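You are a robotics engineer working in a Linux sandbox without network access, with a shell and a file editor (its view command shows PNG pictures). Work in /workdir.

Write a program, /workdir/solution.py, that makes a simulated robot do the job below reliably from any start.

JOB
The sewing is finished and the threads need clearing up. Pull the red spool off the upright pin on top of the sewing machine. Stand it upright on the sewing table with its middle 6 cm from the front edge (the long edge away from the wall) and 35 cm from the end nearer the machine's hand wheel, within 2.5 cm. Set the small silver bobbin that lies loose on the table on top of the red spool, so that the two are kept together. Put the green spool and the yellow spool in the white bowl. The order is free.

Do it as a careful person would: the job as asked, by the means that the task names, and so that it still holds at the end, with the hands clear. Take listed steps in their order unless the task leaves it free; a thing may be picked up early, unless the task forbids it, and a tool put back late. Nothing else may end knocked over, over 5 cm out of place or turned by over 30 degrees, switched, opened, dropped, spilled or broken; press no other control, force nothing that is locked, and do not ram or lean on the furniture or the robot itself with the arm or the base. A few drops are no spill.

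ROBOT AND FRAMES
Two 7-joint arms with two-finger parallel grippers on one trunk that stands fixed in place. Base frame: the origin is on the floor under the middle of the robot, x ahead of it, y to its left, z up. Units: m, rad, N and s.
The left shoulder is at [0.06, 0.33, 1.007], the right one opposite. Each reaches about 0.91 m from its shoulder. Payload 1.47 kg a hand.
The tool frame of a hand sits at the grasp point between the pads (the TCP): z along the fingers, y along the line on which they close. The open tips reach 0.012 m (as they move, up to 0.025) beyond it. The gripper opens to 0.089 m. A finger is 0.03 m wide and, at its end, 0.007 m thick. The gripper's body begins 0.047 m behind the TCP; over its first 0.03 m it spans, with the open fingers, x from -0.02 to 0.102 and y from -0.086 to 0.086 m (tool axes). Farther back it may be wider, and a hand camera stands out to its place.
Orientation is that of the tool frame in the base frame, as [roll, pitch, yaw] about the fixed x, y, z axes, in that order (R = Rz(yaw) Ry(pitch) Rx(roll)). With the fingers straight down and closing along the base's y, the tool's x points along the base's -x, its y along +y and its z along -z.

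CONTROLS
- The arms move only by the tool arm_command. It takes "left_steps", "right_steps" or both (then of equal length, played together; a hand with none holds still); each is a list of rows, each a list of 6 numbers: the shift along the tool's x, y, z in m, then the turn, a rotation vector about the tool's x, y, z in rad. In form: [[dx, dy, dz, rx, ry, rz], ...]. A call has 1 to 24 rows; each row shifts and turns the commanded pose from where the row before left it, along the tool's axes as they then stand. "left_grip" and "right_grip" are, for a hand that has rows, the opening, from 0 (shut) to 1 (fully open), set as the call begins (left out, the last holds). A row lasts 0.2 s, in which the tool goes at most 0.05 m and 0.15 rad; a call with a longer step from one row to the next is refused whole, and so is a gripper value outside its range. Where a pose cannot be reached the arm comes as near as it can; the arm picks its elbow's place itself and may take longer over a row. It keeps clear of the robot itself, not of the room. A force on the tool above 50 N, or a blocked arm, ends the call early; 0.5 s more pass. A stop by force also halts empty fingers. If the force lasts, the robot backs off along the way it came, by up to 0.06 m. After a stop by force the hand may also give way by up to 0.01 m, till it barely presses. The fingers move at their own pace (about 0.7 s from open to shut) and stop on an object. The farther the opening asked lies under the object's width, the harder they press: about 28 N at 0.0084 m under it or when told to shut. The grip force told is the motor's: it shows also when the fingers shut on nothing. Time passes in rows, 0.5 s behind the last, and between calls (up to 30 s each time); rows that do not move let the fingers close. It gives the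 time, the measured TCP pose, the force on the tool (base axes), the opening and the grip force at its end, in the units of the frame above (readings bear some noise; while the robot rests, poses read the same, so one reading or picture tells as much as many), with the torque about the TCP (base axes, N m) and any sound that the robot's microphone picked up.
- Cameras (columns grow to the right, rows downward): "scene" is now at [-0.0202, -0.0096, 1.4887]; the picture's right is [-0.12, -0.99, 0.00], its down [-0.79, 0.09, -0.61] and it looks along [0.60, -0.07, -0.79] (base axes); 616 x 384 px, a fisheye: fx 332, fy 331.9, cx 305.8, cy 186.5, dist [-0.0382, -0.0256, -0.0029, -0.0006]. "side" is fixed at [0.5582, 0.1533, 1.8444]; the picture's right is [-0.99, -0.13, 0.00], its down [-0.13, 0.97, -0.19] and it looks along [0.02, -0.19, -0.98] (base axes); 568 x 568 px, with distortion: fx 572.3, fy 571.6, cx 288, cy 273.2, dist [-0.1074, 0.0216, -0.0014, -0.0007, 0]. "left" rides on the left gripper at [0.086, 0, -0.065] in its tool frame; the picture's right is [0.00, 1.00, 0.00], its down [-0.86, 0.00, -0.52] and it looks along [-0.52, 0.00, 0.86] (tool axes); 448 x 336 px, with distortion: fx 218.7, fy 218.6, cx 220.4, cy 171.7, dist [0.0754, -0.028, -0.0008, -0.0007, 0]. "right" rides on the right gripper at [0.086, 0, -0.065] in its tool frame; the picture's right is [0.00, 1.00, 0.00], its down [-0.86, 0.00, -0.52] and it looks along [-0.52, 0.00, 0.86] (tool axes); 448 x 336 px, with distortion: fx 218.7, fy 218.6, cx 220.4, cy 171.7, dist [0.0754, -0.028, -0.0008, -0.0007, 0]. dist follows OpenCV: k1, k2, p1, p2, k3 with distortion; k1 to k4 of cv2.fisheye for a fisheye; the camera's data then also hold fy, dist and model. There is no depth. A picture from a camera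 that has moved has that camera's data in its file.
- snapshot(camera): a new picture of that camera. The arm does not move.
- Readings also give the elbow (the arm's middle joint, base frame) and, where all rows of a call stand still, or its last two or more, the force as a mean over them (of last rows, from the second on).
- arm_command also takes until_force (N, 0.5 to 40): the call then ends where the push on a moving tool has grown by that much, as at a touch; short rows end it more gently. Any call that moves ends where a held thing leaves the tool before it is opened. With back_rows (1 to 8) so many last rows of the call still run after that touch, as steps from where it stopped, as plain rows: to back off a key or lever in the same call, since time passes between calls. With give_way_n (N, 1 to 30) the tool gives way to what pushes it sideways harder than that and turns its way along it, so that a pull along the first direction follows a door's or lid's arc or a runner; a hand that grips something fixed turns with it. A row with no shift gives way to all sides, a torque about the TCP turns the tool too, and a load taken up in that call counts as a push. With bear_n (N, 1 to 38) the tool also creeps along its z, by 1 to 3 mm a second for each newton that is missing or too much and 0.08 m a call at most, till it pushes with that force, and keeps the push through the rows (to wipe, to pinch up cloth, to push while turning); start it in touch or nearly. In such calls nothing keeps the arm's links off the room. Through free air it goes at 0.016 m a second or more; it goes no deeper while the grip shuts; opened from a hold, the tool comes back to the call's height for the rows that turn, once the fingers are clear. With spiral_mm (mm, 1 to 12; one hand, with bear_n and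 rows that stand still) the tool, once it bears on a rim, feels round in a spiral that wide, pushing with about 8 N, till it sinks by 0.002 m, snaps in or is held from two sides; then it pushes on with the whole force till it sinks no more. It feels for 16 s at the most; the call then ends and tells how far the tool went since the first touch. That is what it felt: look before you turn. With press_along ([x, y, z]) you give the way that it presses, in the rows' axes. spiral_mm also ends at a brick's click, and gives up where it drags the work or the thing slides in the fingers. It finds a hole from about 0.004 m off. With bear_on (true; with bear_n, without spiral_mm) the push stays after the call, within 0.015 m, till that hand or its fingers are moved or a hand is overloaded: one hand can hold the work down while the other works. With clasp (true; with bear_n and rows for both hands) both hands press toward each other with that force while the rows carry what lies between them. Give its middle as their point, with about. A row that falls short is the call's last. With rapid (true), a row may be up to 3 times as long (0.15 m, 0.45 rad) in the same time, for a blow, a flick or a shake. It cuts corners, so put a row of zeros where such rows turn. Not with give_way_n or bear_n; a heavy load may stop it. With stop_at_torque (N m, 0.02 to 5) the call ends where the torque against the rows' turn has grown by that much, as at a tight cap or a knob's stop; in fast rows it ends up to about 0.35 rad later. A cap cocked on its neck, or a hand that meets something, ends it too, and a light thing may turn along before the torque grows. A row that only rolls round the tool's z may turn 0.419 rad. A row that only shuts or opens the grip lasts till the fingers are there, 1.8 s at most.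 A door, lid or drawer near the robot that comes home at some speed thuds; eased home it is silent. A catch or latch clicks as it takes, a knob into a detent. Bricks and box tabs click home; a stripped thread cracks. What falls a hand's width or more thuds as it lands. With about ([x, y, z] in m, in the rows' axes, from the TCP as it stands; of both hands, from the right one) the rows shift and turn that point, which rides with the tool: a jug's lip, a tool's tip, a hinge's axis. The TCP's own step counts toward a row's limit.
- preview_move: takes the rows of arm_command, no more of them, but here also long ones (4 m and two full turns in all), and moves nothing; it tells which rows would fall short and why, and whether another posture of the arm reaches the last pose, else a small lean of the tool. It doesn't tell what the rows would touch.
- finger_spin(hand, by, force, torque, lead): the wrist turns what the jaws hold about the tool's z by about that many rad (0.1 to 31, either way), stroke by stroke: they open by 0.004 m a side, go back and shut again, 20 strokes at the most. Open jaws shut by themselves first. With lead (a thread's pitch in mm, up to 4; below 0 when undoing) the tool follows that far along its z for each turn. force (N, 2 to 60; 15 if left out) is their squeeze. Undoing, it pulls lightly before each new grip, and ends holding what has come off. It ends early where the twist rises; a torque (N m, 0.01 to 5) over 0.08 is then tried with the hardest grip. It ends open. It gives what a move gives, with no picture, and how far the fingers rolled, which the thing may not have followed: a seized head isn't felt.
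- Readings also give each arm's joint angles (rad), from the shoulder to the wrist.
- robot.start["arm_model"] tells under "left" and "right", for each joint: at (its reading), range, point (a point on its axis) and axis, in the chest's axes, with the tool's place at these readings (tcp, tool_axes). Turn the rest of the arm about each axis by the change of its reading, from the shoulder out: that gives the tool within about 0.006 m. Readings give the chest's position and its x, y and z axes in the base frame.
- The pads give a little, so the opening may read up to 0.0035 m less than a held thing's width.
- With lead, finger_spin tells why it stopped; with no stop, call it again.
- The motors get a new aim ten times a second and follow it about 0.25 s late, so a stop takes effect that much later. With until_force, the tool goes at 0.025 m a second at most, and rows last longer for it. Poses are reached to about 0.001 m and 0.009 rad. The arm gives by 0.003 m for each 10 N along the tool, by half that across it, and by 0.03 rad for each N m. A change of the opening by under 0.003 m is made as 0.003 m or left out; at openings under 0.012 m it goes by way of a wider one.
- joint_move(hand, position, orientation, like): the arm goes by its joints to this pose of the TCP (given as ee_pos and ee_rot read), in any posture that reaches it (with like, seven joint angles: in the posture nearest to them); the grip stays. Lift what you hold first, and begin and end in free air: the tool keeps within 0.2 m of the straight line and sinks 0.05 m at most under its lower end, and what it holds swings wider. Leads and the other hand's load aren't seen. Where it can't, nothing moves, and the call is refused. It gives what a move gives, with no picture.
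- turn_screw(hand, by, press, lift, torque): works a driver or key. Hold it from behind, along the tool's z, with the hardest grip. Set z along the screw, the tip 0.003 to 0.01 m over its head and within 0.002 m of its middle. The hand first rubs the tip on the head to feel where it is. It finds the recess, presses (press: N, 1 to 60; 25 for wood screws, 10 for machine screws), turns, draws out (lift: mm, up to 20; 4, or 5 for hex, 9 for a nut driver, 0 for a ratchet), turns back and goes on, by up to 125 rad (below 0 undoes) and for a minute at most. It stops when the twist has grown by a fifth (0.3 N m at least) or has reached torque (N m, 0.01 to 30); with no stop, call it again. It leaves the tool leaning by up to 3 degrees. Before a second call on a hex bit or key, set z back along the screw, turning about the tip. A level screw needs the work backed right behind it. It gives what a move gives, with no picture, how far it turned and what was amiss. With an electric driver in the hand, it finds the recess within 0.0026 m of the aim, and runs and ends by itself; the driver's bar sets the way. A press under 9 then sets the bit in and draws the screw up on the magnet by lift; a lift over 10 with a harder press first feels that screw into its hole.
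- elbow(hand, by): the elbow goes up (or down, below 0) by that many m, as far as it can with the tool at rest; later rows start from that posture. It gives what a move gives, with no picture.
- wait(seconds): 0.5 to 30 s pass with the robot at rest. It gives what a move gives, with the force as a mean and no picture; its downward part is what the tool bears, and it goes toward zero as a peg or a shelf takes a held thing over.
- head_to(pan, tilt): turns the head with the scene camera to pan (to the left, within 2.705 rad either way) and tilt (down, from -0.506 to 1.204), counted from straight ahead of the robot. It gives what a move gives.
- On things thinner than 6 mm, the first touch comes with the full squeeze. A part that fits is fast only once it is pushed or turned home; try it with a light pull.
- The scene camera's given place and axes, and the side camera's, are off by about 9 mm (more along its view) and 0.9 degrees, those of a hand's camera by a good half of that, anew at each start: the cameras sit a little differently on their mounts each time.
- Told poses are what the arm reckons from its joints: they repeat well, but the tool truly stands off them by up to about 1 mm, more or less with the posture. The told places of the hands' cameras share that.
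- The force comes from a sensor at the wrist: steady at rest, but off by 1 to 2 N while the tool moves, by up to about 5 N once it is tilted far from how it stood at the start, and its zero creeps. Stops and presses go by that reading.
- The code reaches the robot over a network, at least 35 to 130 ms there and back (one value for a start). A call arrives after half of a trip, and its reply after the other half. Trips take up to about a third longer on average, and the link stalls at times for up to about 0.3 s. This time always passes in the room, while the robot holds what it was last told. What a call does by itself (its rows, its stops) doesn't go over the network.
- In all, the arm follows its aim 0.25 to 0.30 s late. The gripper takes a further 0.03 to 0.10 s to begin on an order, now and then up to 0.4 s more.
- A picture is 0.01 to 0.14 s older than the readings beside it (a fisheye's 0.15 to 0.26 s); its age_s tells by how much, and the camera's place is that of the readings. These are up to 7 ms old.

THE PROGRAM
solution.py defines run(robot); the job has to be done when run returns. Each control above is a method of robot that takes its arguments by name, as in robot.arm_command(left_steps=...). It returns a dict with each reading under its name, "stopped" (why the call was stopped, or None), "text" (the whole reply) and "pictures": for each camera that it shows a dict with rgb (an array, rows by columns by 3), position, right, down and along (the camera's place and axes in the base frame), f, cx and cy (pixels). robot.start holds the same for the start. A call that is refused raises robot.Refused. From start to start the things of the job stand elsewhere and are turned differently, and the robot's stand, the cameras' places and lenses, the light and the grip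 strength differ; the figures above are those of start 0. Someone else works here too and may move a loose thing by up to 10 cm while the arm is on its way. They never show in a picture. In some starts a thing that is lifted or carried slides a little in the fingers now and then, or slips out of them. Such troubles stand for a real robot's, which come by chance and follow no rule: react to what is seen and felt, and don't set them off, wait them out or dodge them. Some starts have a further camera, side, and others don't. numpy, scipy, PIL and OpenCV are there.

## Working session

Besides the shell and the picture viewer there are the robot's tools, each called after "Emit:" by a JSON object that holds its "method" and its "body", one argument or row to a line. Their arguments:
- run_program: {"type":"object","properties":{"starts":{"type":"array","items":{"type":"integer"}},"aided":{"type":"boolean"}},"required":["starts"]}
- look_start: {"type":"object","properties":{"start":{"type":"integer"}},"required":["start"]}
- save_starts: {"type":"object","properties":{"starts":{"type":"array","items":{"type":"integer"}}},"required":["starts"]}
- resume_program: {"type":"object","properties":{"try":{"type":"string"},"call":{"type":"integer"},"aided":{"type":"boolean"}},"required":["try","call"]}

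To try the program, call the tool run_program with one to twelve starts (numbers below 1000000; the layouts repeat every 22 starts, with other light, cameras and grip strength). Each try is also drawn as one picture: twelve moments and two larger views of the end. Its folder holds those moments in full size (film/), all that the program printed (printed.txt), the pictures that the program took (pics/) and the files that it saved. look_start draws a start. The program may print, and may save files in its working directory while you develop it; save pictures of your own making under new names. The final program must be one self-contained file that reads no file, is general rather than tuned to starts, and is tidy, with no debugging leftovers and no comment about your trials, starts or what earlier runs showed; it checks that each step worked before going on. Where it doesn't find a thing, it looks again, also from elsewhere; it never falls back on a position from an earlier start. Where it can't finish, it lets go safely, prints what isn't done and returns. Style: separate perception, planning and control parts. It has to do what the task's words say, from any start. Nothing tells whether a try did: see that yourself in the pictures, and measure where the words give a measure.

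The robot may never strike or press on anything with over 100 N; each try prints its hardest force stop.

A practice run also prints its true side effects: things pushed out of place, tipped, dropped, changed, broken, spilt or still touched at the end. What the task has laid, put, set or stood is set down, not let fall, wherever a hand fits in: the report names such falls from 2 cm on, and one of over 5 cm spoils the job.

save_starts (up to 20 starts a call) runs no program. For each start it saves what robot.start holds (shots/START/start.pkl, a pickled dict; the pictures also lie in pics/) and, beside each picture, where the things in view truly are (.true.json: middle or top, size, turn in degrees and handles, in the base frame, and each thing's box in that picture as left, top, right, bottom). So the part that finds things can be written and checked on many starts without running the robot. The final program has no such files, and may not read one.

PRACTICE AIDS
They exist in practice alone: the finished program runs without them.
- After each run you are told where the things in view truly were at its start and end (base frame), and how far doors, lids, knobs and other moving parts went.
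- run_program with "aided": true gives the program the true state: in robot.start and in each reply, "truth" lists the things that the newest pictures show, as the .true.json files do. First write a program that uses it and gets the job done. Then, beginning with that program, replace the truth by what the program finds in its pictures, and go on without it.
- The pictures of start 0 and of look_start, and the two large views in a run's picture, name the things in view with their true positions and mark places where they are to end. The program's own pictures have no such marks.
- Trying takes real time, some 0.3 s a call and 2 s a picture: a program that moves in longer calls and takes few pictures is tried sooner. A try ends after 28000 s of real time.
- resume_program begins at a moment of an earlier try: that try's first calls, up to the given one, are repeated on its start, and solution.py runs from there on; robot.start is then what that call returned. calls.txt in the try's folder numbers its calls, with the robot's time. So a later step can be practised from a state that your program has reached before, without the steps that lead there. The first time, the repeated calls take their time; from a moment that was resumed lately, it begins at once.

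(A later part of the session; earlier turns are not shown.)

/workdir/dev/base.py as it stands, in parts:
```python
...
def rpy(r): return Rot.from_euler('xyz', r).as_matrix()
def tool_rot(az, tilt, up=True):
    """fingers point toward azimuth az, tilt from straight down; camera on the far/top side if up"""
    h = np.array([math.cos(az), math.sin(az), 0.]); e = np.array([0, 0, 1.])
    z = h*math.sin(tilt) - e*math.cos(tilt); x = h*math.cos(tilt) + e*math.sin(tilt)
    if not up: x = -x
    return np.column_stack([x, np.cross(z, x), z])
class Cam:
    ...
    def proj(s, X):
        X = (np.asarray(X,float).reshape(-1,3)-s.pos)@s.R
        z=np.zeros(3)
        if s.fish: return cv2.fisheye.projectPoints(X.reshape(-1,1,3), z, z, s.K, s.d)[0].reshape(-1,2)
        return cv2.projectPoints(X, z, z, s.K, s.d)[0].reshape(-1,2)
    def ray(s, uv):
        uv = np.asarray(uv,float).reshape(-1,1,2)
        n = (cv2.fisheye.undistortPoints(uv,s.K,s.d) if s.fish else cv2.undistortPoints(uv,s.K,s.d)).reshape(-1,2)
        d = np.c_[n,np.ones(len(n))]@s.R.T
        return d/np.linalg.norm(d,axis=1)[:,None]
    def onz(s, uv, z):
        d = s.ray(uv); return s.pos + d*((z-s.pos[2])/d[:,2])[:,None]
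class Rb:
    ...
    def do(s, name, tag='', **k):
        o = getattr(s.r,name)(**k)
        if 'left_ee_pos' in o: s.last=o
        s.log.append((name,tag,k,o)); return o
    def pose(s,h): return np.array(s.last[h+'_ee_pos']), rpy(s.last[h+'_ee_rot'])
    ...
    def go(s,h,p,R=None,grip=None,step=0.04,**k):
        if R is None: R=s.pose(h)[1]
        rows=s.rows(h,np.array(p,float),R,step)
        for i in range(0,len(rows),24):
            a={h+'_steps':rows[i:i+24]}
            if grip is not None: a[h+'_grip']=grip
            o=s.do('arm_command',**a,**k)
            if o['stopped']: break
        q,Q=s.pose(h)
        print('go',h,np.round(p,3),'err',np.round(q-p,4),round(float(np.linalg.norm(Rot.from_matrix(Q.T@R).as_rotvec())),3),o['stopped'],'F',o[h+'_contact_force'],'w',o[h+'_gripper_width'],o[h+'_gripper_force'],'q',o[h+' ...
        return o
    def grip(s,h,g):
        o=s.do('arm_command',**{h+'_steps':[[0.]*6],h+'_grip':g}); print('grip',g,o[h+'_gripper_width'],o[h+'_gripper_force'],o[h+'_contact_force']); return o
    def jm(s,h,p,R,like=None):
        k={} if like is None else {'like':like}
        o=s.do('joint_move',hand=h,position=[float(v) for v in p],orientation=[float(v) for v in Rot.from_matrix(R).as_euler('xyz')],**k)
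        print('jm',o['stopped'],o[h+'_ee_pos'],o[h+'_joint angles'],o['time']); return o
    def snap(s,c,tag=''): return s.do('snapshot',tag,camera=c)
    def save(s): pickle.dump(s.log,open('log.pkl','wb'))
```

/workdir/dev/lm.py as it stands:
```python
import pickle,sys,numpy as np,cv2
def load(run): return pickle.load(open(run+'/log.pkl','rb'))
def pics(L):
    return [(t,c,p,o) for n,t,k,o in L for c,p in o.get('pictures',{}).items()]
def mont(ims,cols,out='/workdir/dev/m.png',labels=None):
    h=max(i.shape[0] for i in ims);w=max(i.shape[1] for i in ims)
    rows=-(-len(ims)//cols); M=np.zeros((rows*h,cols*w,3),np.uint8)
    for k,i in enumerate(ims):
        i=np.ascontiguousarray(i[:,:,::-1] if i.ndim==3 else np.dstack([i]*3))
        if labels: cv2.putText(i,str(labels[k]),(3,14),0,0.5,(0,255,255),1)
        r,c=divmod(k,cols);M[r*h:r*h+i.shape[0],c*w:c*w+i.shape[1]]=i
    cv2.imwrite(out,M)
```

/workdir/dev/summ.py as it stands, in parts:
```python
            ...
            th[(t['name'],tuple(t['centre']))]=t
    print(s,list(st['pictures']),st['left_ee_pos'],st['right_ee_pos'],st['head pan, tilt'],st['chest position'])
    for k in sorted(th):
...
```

View /workdir/dev/m.png

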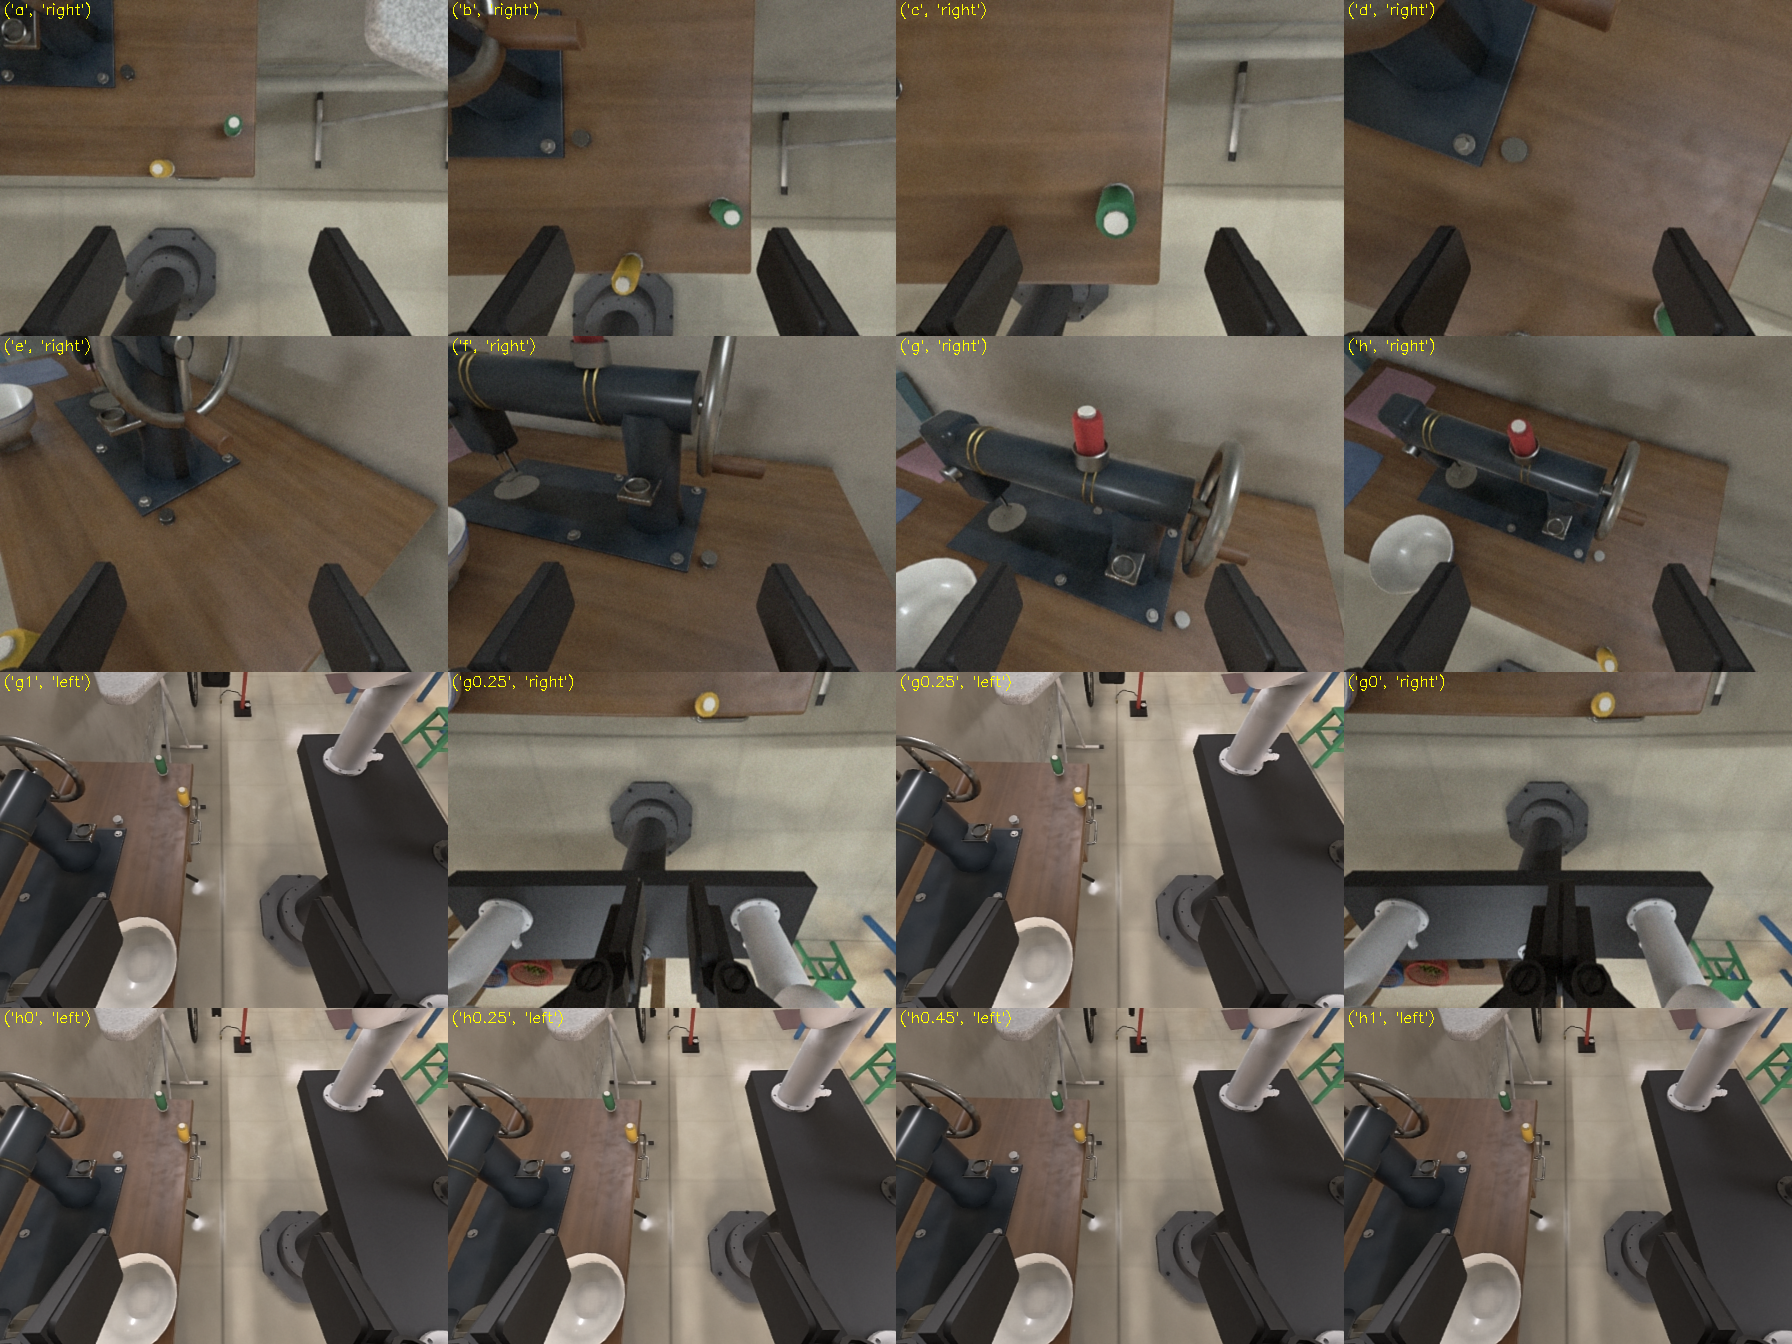

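```bash
cd /workdir/dev; cat > ov1.py <<'E'
from lm import *; from base import *
from scipy.optimize import least_squares
P={p[0]:p for p in pics(load('../runs/003_start0')) if p[1]=='right'}
pts={'G':[0.611,-0.269,0.807],'Y':[0.54,-0.154,0.807],'R':[0.765,0.06,1.015],'B':[0.7,-0.093,0.772]}
obs=[]
for t,ks in dict(a='GY',b='GY',c='G',g='R',h='RY').items():
    c=Cam(P[t][2])
    for k in ks:
        uv=c.proj(pts[k])[0]; im=c.rgb.astype(int)
        m=(im.min(2)>130)&(im.max(2)-im.min(2)<50)
        n,l,st,ce=cv2.connectedComponentsWithStats(m.astype(np.uint8))
        i=min((j for j in range(1,n) if st[j,4]>15),key=lambda j:np.linalg.norm(ce[j]-uv))
        obs.append((t,k,ce[i])); print(t,k,uv.round(1),ce[i].round(1),st[i,2:])
def cam(t,x):
    c=Cam(P[t][2]); c.pos=c.pos+c.R@x[:3]; c.R=c.R@Rot.from_rotvec(x[3:]).as_matrix(); return c
r=least_squares(lambda x:np.concatenate([cam(t,x).proj(pts[k])[0]-uv for t,k,uv in obs]+[x[:3]/0.01,x[3:]/0.02]),np.zeros(6),loss='soft_l1')
print(r.x.round(4),r.fun.round(1)); X=r.x
def circ(c,r,ax):
    a=np.linspace(0,2*np.pi,40); u,v=[np.eye(3)[i] for i in range(3) if i!=ax]
    return np.array(c)+r*(np.cos(a)[:,None]*u+np.sin(a)[:,None]*v)
def line(a,b): return np.linspace(a,b,20)
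def rect(x0,x1,y0,y1,z): return np.vstack([line([x0,y0,z],[x1,y0,z]),line([x1,y0,z],[x1,y1,z]),line([x1,y1,z],[x0,y1,z]),line([x0,y1,z],[x0,y0,z])])
C=[circ([0.765,-0.052,0.935],0.065,1),circ([0.765,-0.125,0.87],0.009,1),rect(0.525,1.005,-0.31,0.65,0.76),rect(0.675,0.835,-0.07,0.31,0.763),
 circ([0.765,-0.03,0.935],0.027,1),circ([0.765,0.24,0.935],0.027,1),circ([0.765,0.06,0.98],0.019,2),circ([0.765,0.06,1.015],0.008,2),circ([0.765,0,0.8],0.03,2),circ([0.765,0,0.89],0.03,2),
 circ([0.582,0.222,0.828],0.066,2),circ([0.582,0.222,0.76],0.03,2),rect(0.735,0.795,0.24,0.3,0.97),rect(0.735,0.795,0.24,0.3,0.85),rect(0.685,0.735,-0.02,0.02,0.83)]
ims=[]
for t in 'befg':
    c=cam(t,X); im=cv2.resize(c.rgb,None,fx=2,fy=2,interpolation=cv2.INTER_CUBIC); im=(255*(im/255)**0.7).astype(np.uint8)
    for k in C:
        k=k[((k-c.pos)@c.R)[:,2]>0.6*np.linalg.norm(k-c.pos,axis=1)]
        if len(k):
            for u in c.proj(k)*2+0.5: cv2.circle(im,(int(u[0]),int(u[1])),1,(0,255,255),-1)
    ims.append(im)
mont(ims,2)
E
python3 ov1.py
```

```text
a G [233.1 122.4] [233.5 122. ] [10 11 92]
a Y [159. 168.] [157.3 168.5] [10 10 81]
b G [281.9 213.2] [283.4 217.1] [ 16  15 179]
b Y [178.  278.6] [174.1 284.5] [ 13  14 147]
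c G [220.5 215.7] [219.4 222.7] [ 24  24 447]
g R [192.2  80.4] [190.2  74.7] [ 18  11 158]
h R [175.5  92.9] [174.   89.5] [ 13  12 129]
h Y [265.2 324.8] [265.1 329.6] [ 9 12 87]
[ 0.0006 -0.0029  0.0114 -0.0067 -0.0004 -0.0085] [ 0.1 -0.9 -0.7 -0.7  0.6 -0.1  0.4  0.  -0.2 -0.3  0.3  1.4 -0.6  0.1
 -0.2  0.4  0.1 -0.3  1.1 -0.3 -0.  -0.4]
```

View /workdir/dev/m.png

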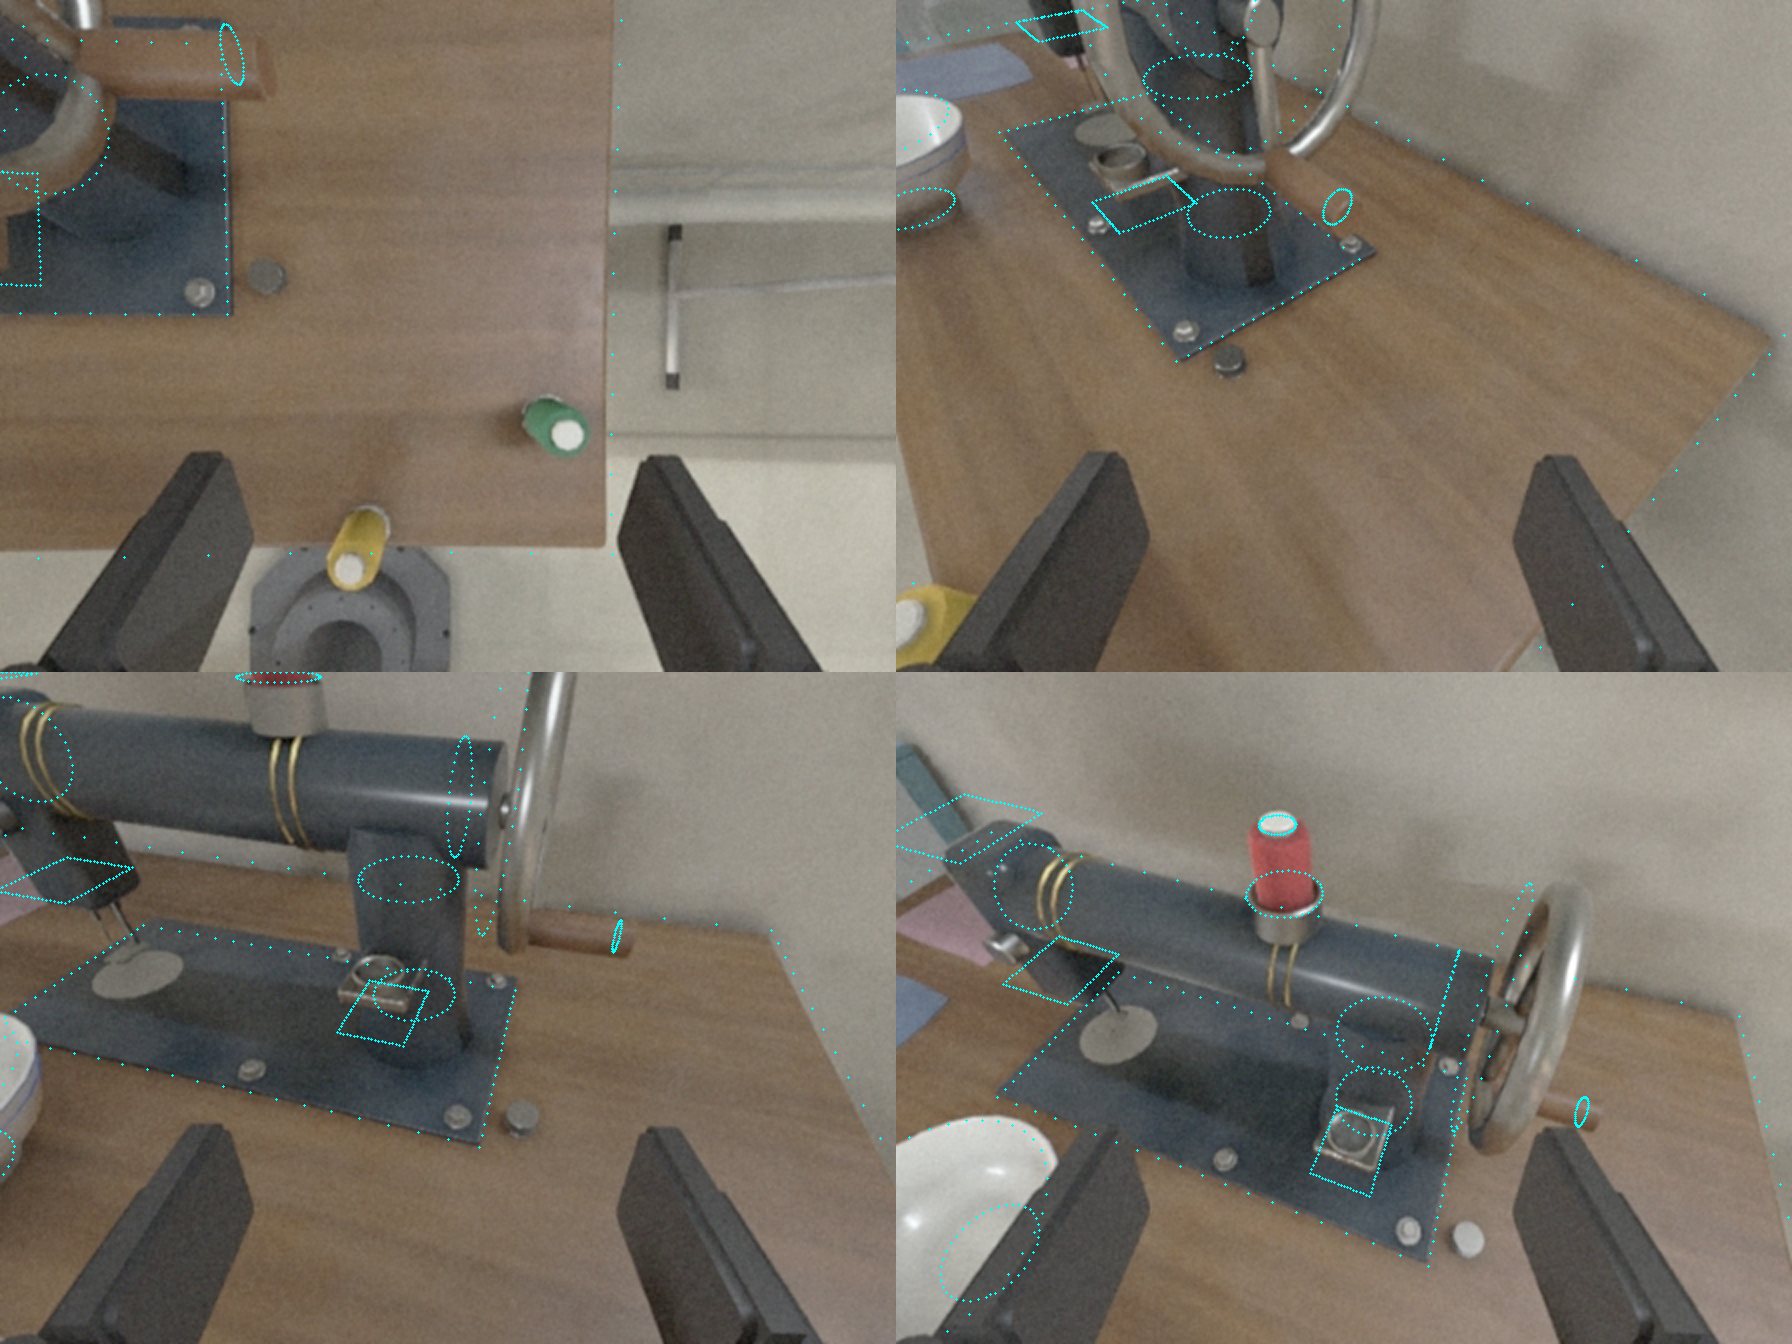

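```bash
cd /workdir/dev; cat > ov2.py <<'E'
exec(open('ov1.py').read().split('def circ')[0].replace('print(t,k','(t,k'))
def tri(name,**o):
    A=np.zeros((3,3));bb=np.zeros(3)
    for t,uv in o.items():
        c=cam(t,X); d=c.ray((np.array(uv)-0.5)/2)[0]; M=np.eye(3)-np.outer(d,d);A+=M;bb+=M@c.pos
    p=np.linalg.solve(A,bb); print(name,(p-[0.765,0.06,0.76]).round(4),[round(float(np.linalg.norm(cam(t,X).proj(p)[0]*2+.5-uv)),1) for t,uv in o.items()])
tri('crank end',b=(268,68),e=(452,214),f=(629,268),g=(701,445))
tri('crank root',b=(85,62),f=(532,256),g=(645,432))
tri('plat fl',e=(199,168),f=(340,318),g=(420,476))
tri('plat fr',e=(226,194),f=(403,329),g=(479,491))
tri('plate fr',b=(232,315),e=(282,360),f=(480,470),g=(533,587))
tri('plate br',e=(480,250),f=(517,307))
tri('plate fl',e=(107,130),g=(102,420))
tri('bolt fr',b=(199,292),e=(290,330),f=(457,445),g=(513,558))
tri('bolt fm',e=(202,226),f=(251,398),g=(328,487))
tri('bolt br',e=(456,243),f=(497,309),g=(553,395))
tri('bolt bm',f=(341,283),g=(404,349))
tri('disc',f=(137,301),g=(222,362))
tri('bobbin',b=(266,275),e=(333,357),f=(522,441),g=(573,566))
tri('table br',e=(876,338),f=(772,259),g=(836,345))
tri('arm end top',f=(502,70),g=(597,290))
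tri('knob',f=(5,143),g=(103,277))
print(cam('b',X).onz([[302,273],[100,273.5],[305,20]],0.76))
# gripper / arm overlay
st=pickle.load(open('../shots/0/start.pkl','rb')); am=st['arm_model']
def fk(h,q):
    m=am[h]; T=np.eye(4); Ts=[]
    for i in range(7):
        R=Rot.from_rotvec(np.array(m['axis'][i])/np.linalg.norm(m['axis'][i])*(q[i]-m['at'][i])).as_matrix(); p=np.array(m['point'][i])
        A=np.eye(4);A[:3,:3]=R;A[:3,3]=p-R@p; T=T@A; Ts.append(T)
    pts=[Ts[i][:3,:3]@m['point'][i]+Ts[i][:3,3]+[0,0,1.007] for i in range(7)]
    return np.array(pts),T[:3,:3]@m['tcp']+T[:3,3]+[0,0,1.007],T[:3,:3]@np.array(m['tool_axes']).T,[Ts[i][:3,:3]@m['axis'][i] for i in range(7)]
L=load('../runs/003_start0'); ims=[]; last=None
for n,t,k,o in L:
    if 'right_ee_pos' in o:
        last=o; 
        if n!='snapshot' and 'right_grip' not in k: print(np.round(fk('right',o['right_joint angles'])[1]-o['right_ee_pos'],4),end=' ')
    if 'scene' in o.get('pictures',{}) and t in('g1','g0.25','h0.45','a'):
        c=Cam(o['pictures']['scene']); im=cv2.resize(c.rgb,None,fx=1.5,fy=1.5,interpolation=cv2.INTER_CUBIC)
        for h in('left','right'):
            p=np.array(last[h+'_ee_pos']);R=rpy(last[h+'_ee_rot']); w=last[h+'_gripper_width']
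            zj=-0.0909+math.sqrt(0.055**2-(w/2-0.009)**2)
            def box(x0,x1,y0,y1,z0,z1):
                V=np.array([[x,y,z] for x in(x0,x1) for y in(y0,y1) for z in(z0,z1)])@R.T+p
                U=(c.proj(V)*1.5).astype(int)
                for i in range(8):
                    for b in(1,2,4):
                        if not i&b: cv2.line(im,tuple(map(int,U[i])),tuple(map(int,U[i|b])),(0,255,255),1)
            box(-.0375,.0375,-.05,.05,-.15,-.075); box(.07,.102,-.016,.016,-.083,-.047)
            for s in(1,-1): box(-.015,.015,s*w/2,s*(w/2+.012),zj,zj+.061)
            J,_,_,ax=fk(h,last[h+'_joint angles'])
            for q,r in [(J[4],.05),(p-R[:,2]*.247,.05),(p-R[:,2]*.18,.042),(J[3],.06),(J[4]+(J[3]-J[4])*.3,.05),(J[4]+(J[3]-J[4])*.6,.05)]:
                u=c.proj(q)[0]*1.5; cv2.circle(im,(int(u[0]),int(u[1])),int(1.5*332*math.asin(min(1,r/np.linalg.norm(q-c.pos)))),(255,0,0),1)
        ims.append(im)
mont(ims,2)
E
python3 ov2.py
```

```text
[ 0.0006 -0.0029  0.0114 -0.0067 -0.0004 -0.0085] [ 0.1 -0.9 -0.7 -0.7  0.6 -0.1  0.4  0.  -0.2 -0.3  0.3  1.4 -0.6  0.1
 -0.2  0.4  0.1 -0.3  1.1 -0.3 -0.  -0.4]
crank end [-0.0006 -0.1937  0.1089] [12.6, 4.1, 3.5, 1.3]
crank root [-0.0167 -0.1467  0.1255] [14.3, 21.9, 20.8]
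plat fl [-0.0699 -0.0409  0.0913] [2.8, 3.6, 1.5]
plat fr [-0.0681 -0.0775  0.0916] [2.8, 1.9, 1.6]
plate fr [-0.0878 -0.1304  0.0038] [5.8, 1.8, 1.9, 4.6]
plate br [ 0.0881 -0.1293  0.0023] [0.6, 0.6]
plate fl [-0.0858  0.2533  0.0033] [0.3, 0.3]
bolt fr [-0.074  -0.1122  0.0052] [5.5, 1.9, 1.1, 2.1]
bolt fm [-0.073   0.0406  0.0034] [0.8, 1.2, 0.5]
bolt br [ 0.0757 -0.1127  0.0054] [1.0, 0.1, 0.8]
bolt bm [0.077  0.0394 0.0038] [0.0, 0.0]
disc [0.0005 0.1973 0.0044] [0.4, 0.3]
bobbin [-0.0639 -0.1532  0.009 ] [5.7, 0.9, 3.0, 1.3]
table br [ 0.2361 -0.3665 -0.0006] [3.9, 4.3, 3.5]
arm end top [ 0.0106 -0.1071  0.1992] [0.2, 0.2]
knob [-0.034   0.187   0.1494] [13.3, 11.0]
[[ 0.52996145 -0.30533543  0.76      ]
 [ 0.53007612 -0.0525033   0.76      ]
 [ 0.8418385  -0.30389735  0.76      ]]
[-0.0001  0.0003 -0.0003] [-0.0002  0.0003 -0.0003] [0.0001 0.0001 0.0002] [0.0001 0.0008 0.0001] [ 0.0004 -0.0002  0.0004] [ 0.0002 -0.0003  0.0002] [ 0.     -0.0002  0.    ] [ 0.0004 -0.0001  0.0007] [-0.0002  0.0004 -0.0003] [0.0002 0.0002 0.0003] [0.0003 0.0004 0.0001] [0.0001 0.0005 0.0001] [ 0.      0.0007 -0.0002] 
```

View /workdir/dev/m.png

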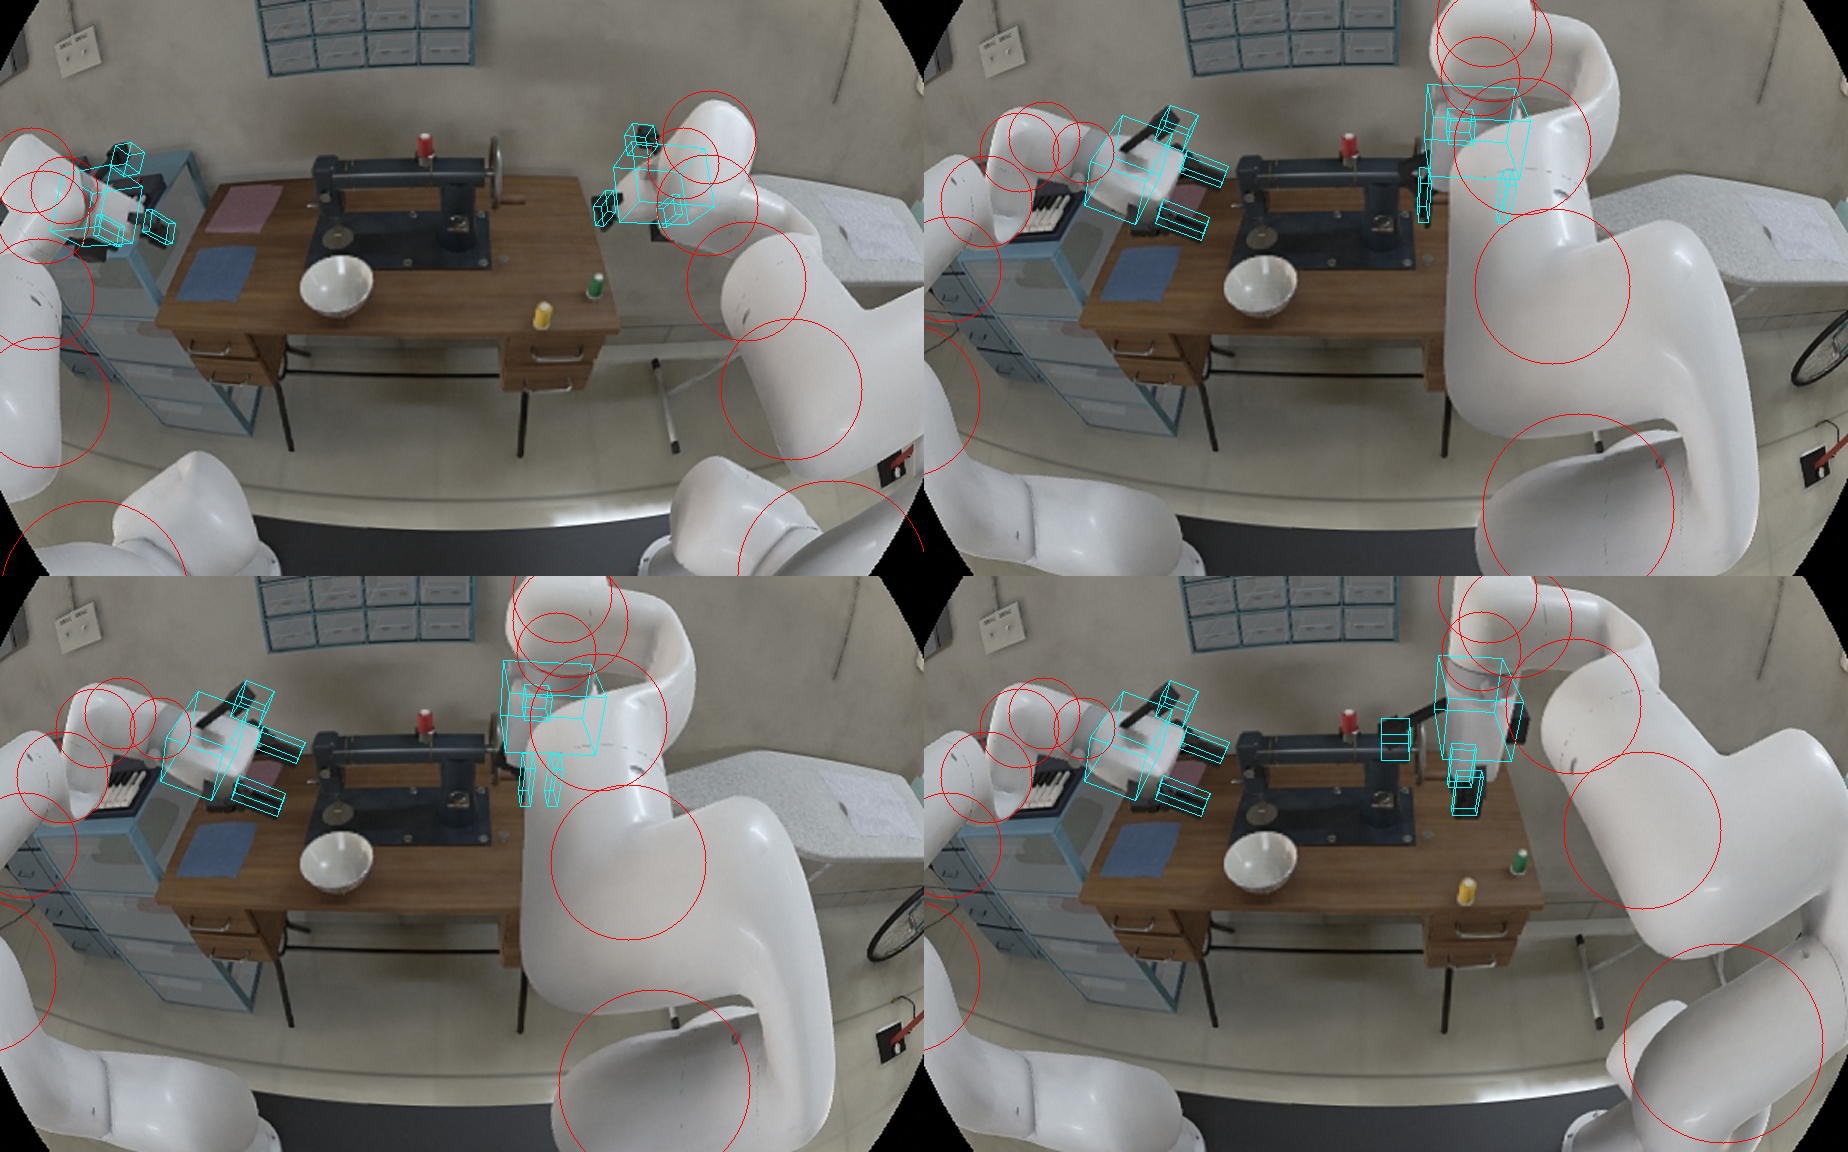

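```bash
cd /workdir; cat > dev/e2.py <<'E'
def run(robot):
    b=Rb(robot); D=math.radians; H='right'; A=np.array
    def tr(tag,cams=('right',)):
        for c in cams: o=b.snap(c,tag)
        print('  T',tag,[(t['name'][:6],t['centre'],t['tilt']) for t in o['truth'] if t['name'] in('thread spool','bobbin','batter bowl')])
    def down(d,step=0.002,f=3):
        p,R=b.pose(H); o=b.go(H,p-[0,0,d],R,step=step,until_force=f); print('   z',b.pose(H)[0], o['text'].split('\n')[0][:200]); return o
    def up(d,**k):
        p,R=b.pose(H); b.go(H,p+[0,0,d],R,step=0.02,**k)
    def pick(c,R,w,tag):
        p=A(c)-R[:,2]*0.012
        b.go(H,p-R[:,2]*0.07,R,grip=w); tr(tag+'hover'); b.go(H,p,R,step=0.01); tr(tag+'at'); b.grip(H,0); tr(tag+'shut')
    try:
        b.do('head_to',pan=0.0,tilt=0.85)
        b.jm('left',[0.40,0.45,1.1],tool_rot(0,D(30)),like=[-1.5,0.6,1.2,2.3,-0.5,1.0,0])
        b.jm(H,[0.42,-0.40,1.1],tool_rot(0,D(30)),like=[-1.5,0.6,1.2,2.3,-0.5,1.0,0])
        b.snap('scene','a')
        for t in (0,30,45,60):
            b.go(H,[0.66,-0.2,0.81],tool_rot(D(10),D(t)),grip=0.4); down(0.04); up(0.05)
        R=tool_rot(D(10),D(45)); pick([0.611,-0.269,0.792],R,0.6,'green'); up(0.1); tr('carry')
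        R=tool_rot(D(40),D(45)); h=A([math.cos(D(40)),math.sin(D(40)),0])
        b.go(H,A([0.582,0.222,0.875])+h*0.017-R[:,2]*0.012,R); tr('bowl'); up(-0.045); down(0.04); tr('down'); b.grip(H,0.42); tr('open'); up(0.07); tr('left')
        b.go(H,[0.5,-0.15,0.9],R)
        R=tool_rot(D(10),D(45)); pick([0.54,-0.154,0.792],R,0.6,'yellow'); up(0.1)
        R=tool_rot(D(40),D(45))
        b.go(H,A([0.582,0.222,0.875])-h*0.017-R[:,2]*0.012,R); tr('bowl'); up(-0.045); down(0.04); tr('down'); b.grip(H,0.42); tr('open'); up(0.07); tr('left')
        R=tool_rot(D(25),D(52)); b.go(H,[0.6,0.0,1.05],R)
        pick([0.765,0.06,1.004],R,0.55,'red')
        for k in range(4): up(0.01)
        tr('lifted'); p,_=b.pose(H); b.go(H,p-[0.1,0,0],R); tr('pin'); 
        b.go(H,A([0.59,0.04,0.82])-R[:,2]*0.012,R); tr('goal'); down(0.04); b.grip(H,0.45); tr('open'); up(0.07); tr('left')
        R=tool_rot(D(25),D(60)); b.go(H,[0.56,-0.16,0.87],R)
        corner=R@[-0.015,0,0.0245]; p=A([0.7,-0.093,0.765])-corner
        b.go(H,p-R[:,2]*0.06,R,grip=0.45); tr('bobhover'); b.go(H,p,R,step=0.01); down(0.012,0.001); up(0.002); tr('bobat'); b.grip(H,0); tr('bobshut'); up(0.01); tr('boblift')
        p,_=b.pose(H); b.go(H,p+[-0.08,0,0.0],R); up(0.06)
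        b.go(H,A([0.56,0.025,0.83])-corner,R); tr('near')
        b.go(H,A([0.59,0.04,0.82])-corner,R); tr('over'); down(0.02,0.001); tr('on'); b.grip(H,0.4); tr('open'); up(0.06); tr('end',('scene','right'))
    finally: b.save()
E
sed -i "s/,'q',o\[h+'_joint angles'\],list(o.get('pictures',{})))/,'q',np.round(o[h+'_joint angles'],1))/" dev/base.py
cat dev/base.py dev/e2.py > solution.py
```

```text
(no output)
```

Emit:
{"method": "run_program", "body": {
  "starts": [0],
  "aided": true
}}

```text
start 0: the program ran to its end; ended at 117 s after 95 calls; force stops 0; side effects: none; picture: runs/004_start0/film.png
truly, at the start (base frame, m): thread spool middle [0.765, 0.06, 0.991], turned 0.0 degrees; sewing table middle [0.765, 0.17, 0.378], turned -90.0 degrees; bobbin middle [0.7, -0.093, 0.766], turned -95.0 degrees; thread spool middle [0.611, -0.269, 0.783], turned -127.0 degrees; batter bowl middle [0.582, 0.222, 0.794], turned -10.0 degrees; thread spool middle [0.54, -0.154, 0.783], turned -163.0 degrees
truly, at the end (base frame, m): thread spool middle [0.765, 0.06, 0.991], turned 0.0 degrees; sewing table middle [0.765, 0.17, 0.378], turned -90.0 degrees; bobbin middle [0.588, 0.039, 0.771], turned -77.0 degrees; thread spool middle [0.596, 0.232, 0.802], turned -98.0 degrees; batter bowl middle [0.581, 0.222, 0.794], turned -11.0 degrees; thread spool middle [0.569, 0.212, 0.802], turned -134.0 degrees; sewing machine wheel middle [0.765, -0.075, 0.923], turned to 0.0 degrees (shut 0.0, open 360.0); needle bar middle [0.765, 0.27, 0.826], slid to 0.0 (shut 0.0, open 0.021); presser foot lever middle [0.782, 0.278, 0.822], slid to 0.0 (shut 0.0, open 0.02); upper right sewing drawer middle [0.685, -0.2, 0.659], slid to 0.0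 (shut 0.0, open 0.281); top do key middle [0.684, 0.715, 0.915], slid to -0.0 (shut 0.0, open 0.007); bottom right notions cabinet drawer middle [0.923, 0.024, 1.149], slid to 0.0 (shut 0.0, open 0.125); cloth patch middle [0.668, 0.528, 0.761], its own corners [[0.587, 0.609, 0.761], [0.588, 0.451, 0.761], [0.745, 0.449, 0.763], [0.744, 0.607, 0.761]], 100% lying open; lower right sewing drawer middle [0.685, -0.2, 0.529], slid to 0.0 (shut 0.0, open 0.281); bottom third notions cabinet drawer middle [0.923, 0.121, 1.149], slid to 0.0 (shut 0.0, open 0.125); high si key middle [0.684, 0.74, 0.915], slid to -0.0 (shut 0.0, open 0.007)
truly, parts that move: top do key slides from 0 (shut) to 7 (open) mm: -0 at the start, -0 to -0 on the way, -0 at the end; high si key slides from 0 (shut) to 7 (open) mm: -0 at the start, -0 to -0 on the way, -0 at the end; upper right sewing drawer slides from 0 (shut) to 281 (open) mm: 0 at the start, 0 to 0 on the way, 0 at the end; sewing machine wheel turns from 0 (shut) to 360 (open) degrees: 0 at the start, 0 to 0 on the way, 0 at the end; lower right sewing drawer slides from 0 (shut) to 281 (open) mm: 0 at the start, 0 to 0 on the way, 0 at the end; presser foot lever slides from 0 (shut) to 20 (open) mm: 0 at the start, 0 to 0 on the way, 0 at the end; upper left sewing drawer slides from 0 (shut) to 281 (open) mm: -0 at the start, -0 to -0 on the way, -0 at the end; bottom second notions cabinet drawer slides from 0 (shut) to 125 (open) mm: 0 at the start, 0 to 0 on the way, 0 at the end
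rip 0 0.0207 28.0 [0.3, 1.0, -0.1]
  T bobshut [('thread', [0.765, 0.06, 0.991], 0), ('bobbin', [0.7, -0.093, 0.766], 0), ('thread', [0.596, 0.232, 0.802], 0), ('batter', [0.581, 0.222, 0.794], 0), ('thread', [0.569, 0.212, 0.802], 0)]
go right [ 0.687 -0.1    0.803] err [ 0.      0.0012 -0.0005] 0.0 None F [0.5, 1.1, -0.4] w 0.0207 4.3 q [-0.5  1.3  1.1  2.   0.4 -0.8 -1.3]
  T boblift [('thread', [0.765, 0.06, 0.991], 0), ('bobbin', [0.7, -0.092, 0.775], 0), ('thread', [0.596, 0.232, 0.802], 0), ('batter', [0.581, 0.222, 0.794], 0), ('thread', [0.569, 0.212, 0.802], 0)]
go right [ 0.607 -0.098  0.802] err [ 0.0009 -0.0001  0.0005] 0.008 None F [0.8, 1.1, -0.3] w 0.0207 28.6 q [-0.5  1.3  1.1  2.3  0.3 -1.1 -1.2]
go right [ 0.608 -0.098  0.863] err [-0.0002 -0.0001 -0.0004] 0.0 None F [0.7, 1.2, -0.4] w 0.0207 28.3 q [-0.6  1.1  1.3  2.3  0.5 -1.  -1.2]
go right [0.548 0.019 0.855] err [ 0.0003 -0.0003 -0.0002] 0.005 None F [0.6, 1.0, -0.4] w 0.0207 27.5 q [-0.2  1.2  1.2  2.2  0.6 -1.3 -1.2]
  T near [('thread', [0.765, 0.06, 0.991], 0), ('bobbin', [0.561, 0.025, 0.828], 0), ('thread', [0.596, 0.232, 0.802], 0), ('batter', [0.581, 0.222, 0.794], 0), ('thread', [0.569, 0.212, 0.802], 0)]
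go right [0.578 0.034 0.845] err [0.0004 0.0001 0.0006] 0.003 None F [0.6, 1.1, -0.2] w 0.0207 28.0 q [-0.1  1.2  1.2  2.1  0.6 -1.2 -1.2]
  T over [('thread', [0.765, 0.06, 0.991], 0), ('bobbin', [0.591, 0.041, 0.819], 0), ('thread', [0.596, 0.232, 0.802], 0), ('batter', [0.581, 0.222, 0.794], 0), ('thread', [0.569, 0.212, 0.802], 0)]
go right [0.578 0.034 0.826] err [ 0.0001 -0.0002 -0.0002] 0.002 None F [0.5, 1.0, -0.1] w 0.0207 28.3 q [-0.1  1.2  1.2  2.   0.5 -1.2 -1.2]
   z [0.5781 0.0341 0.8256] time: 114.9
  T on [('thread', [0.765, 0.06, 0.991], 0), ('bobbin', [0.591, 0.04, 0.799], 0), ('thread', [0.596, 0.232, 0.802], 0), ('batter', [0.581, 0.222, 0.794], 0), ('thread', [0.569, 0.212, 0.802], 0)]
grip 0.4 0.0355 0.1 [0.5, 1.2, 0.2]
  T open [('thread', [0.765, 0.06, 0.991], 0), ('bobbin', [0.588, 0.039, 0.771], 90), ('thread', [0.596, 0.232, 0.802], 0), ('batter', [0.581, 0.222, 0.794], 0), ('thread', [0.569, 0.212, 0.802], 0)]
go right [0.578 0.034 0.886] err [-0.0005  0.0006  0.0001] 0.001 None F [0.5, 1.0, -0.4] w 0.0355 0.0 q [-0.2  1.1  1.3  2.1  0.7 -1.2 -1.3]
  T end [('thread', [0.765, 0.06, 0.991], 0), ('bobbin', [0.588, 0.039, 0.771], 90), ('thread', [0.596, 0.232, 0.802], 0), ('batter', [0.581, 0.222, 0.794], 0), ('thread', [0.569, 0.212, 0.802], 0)]
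```

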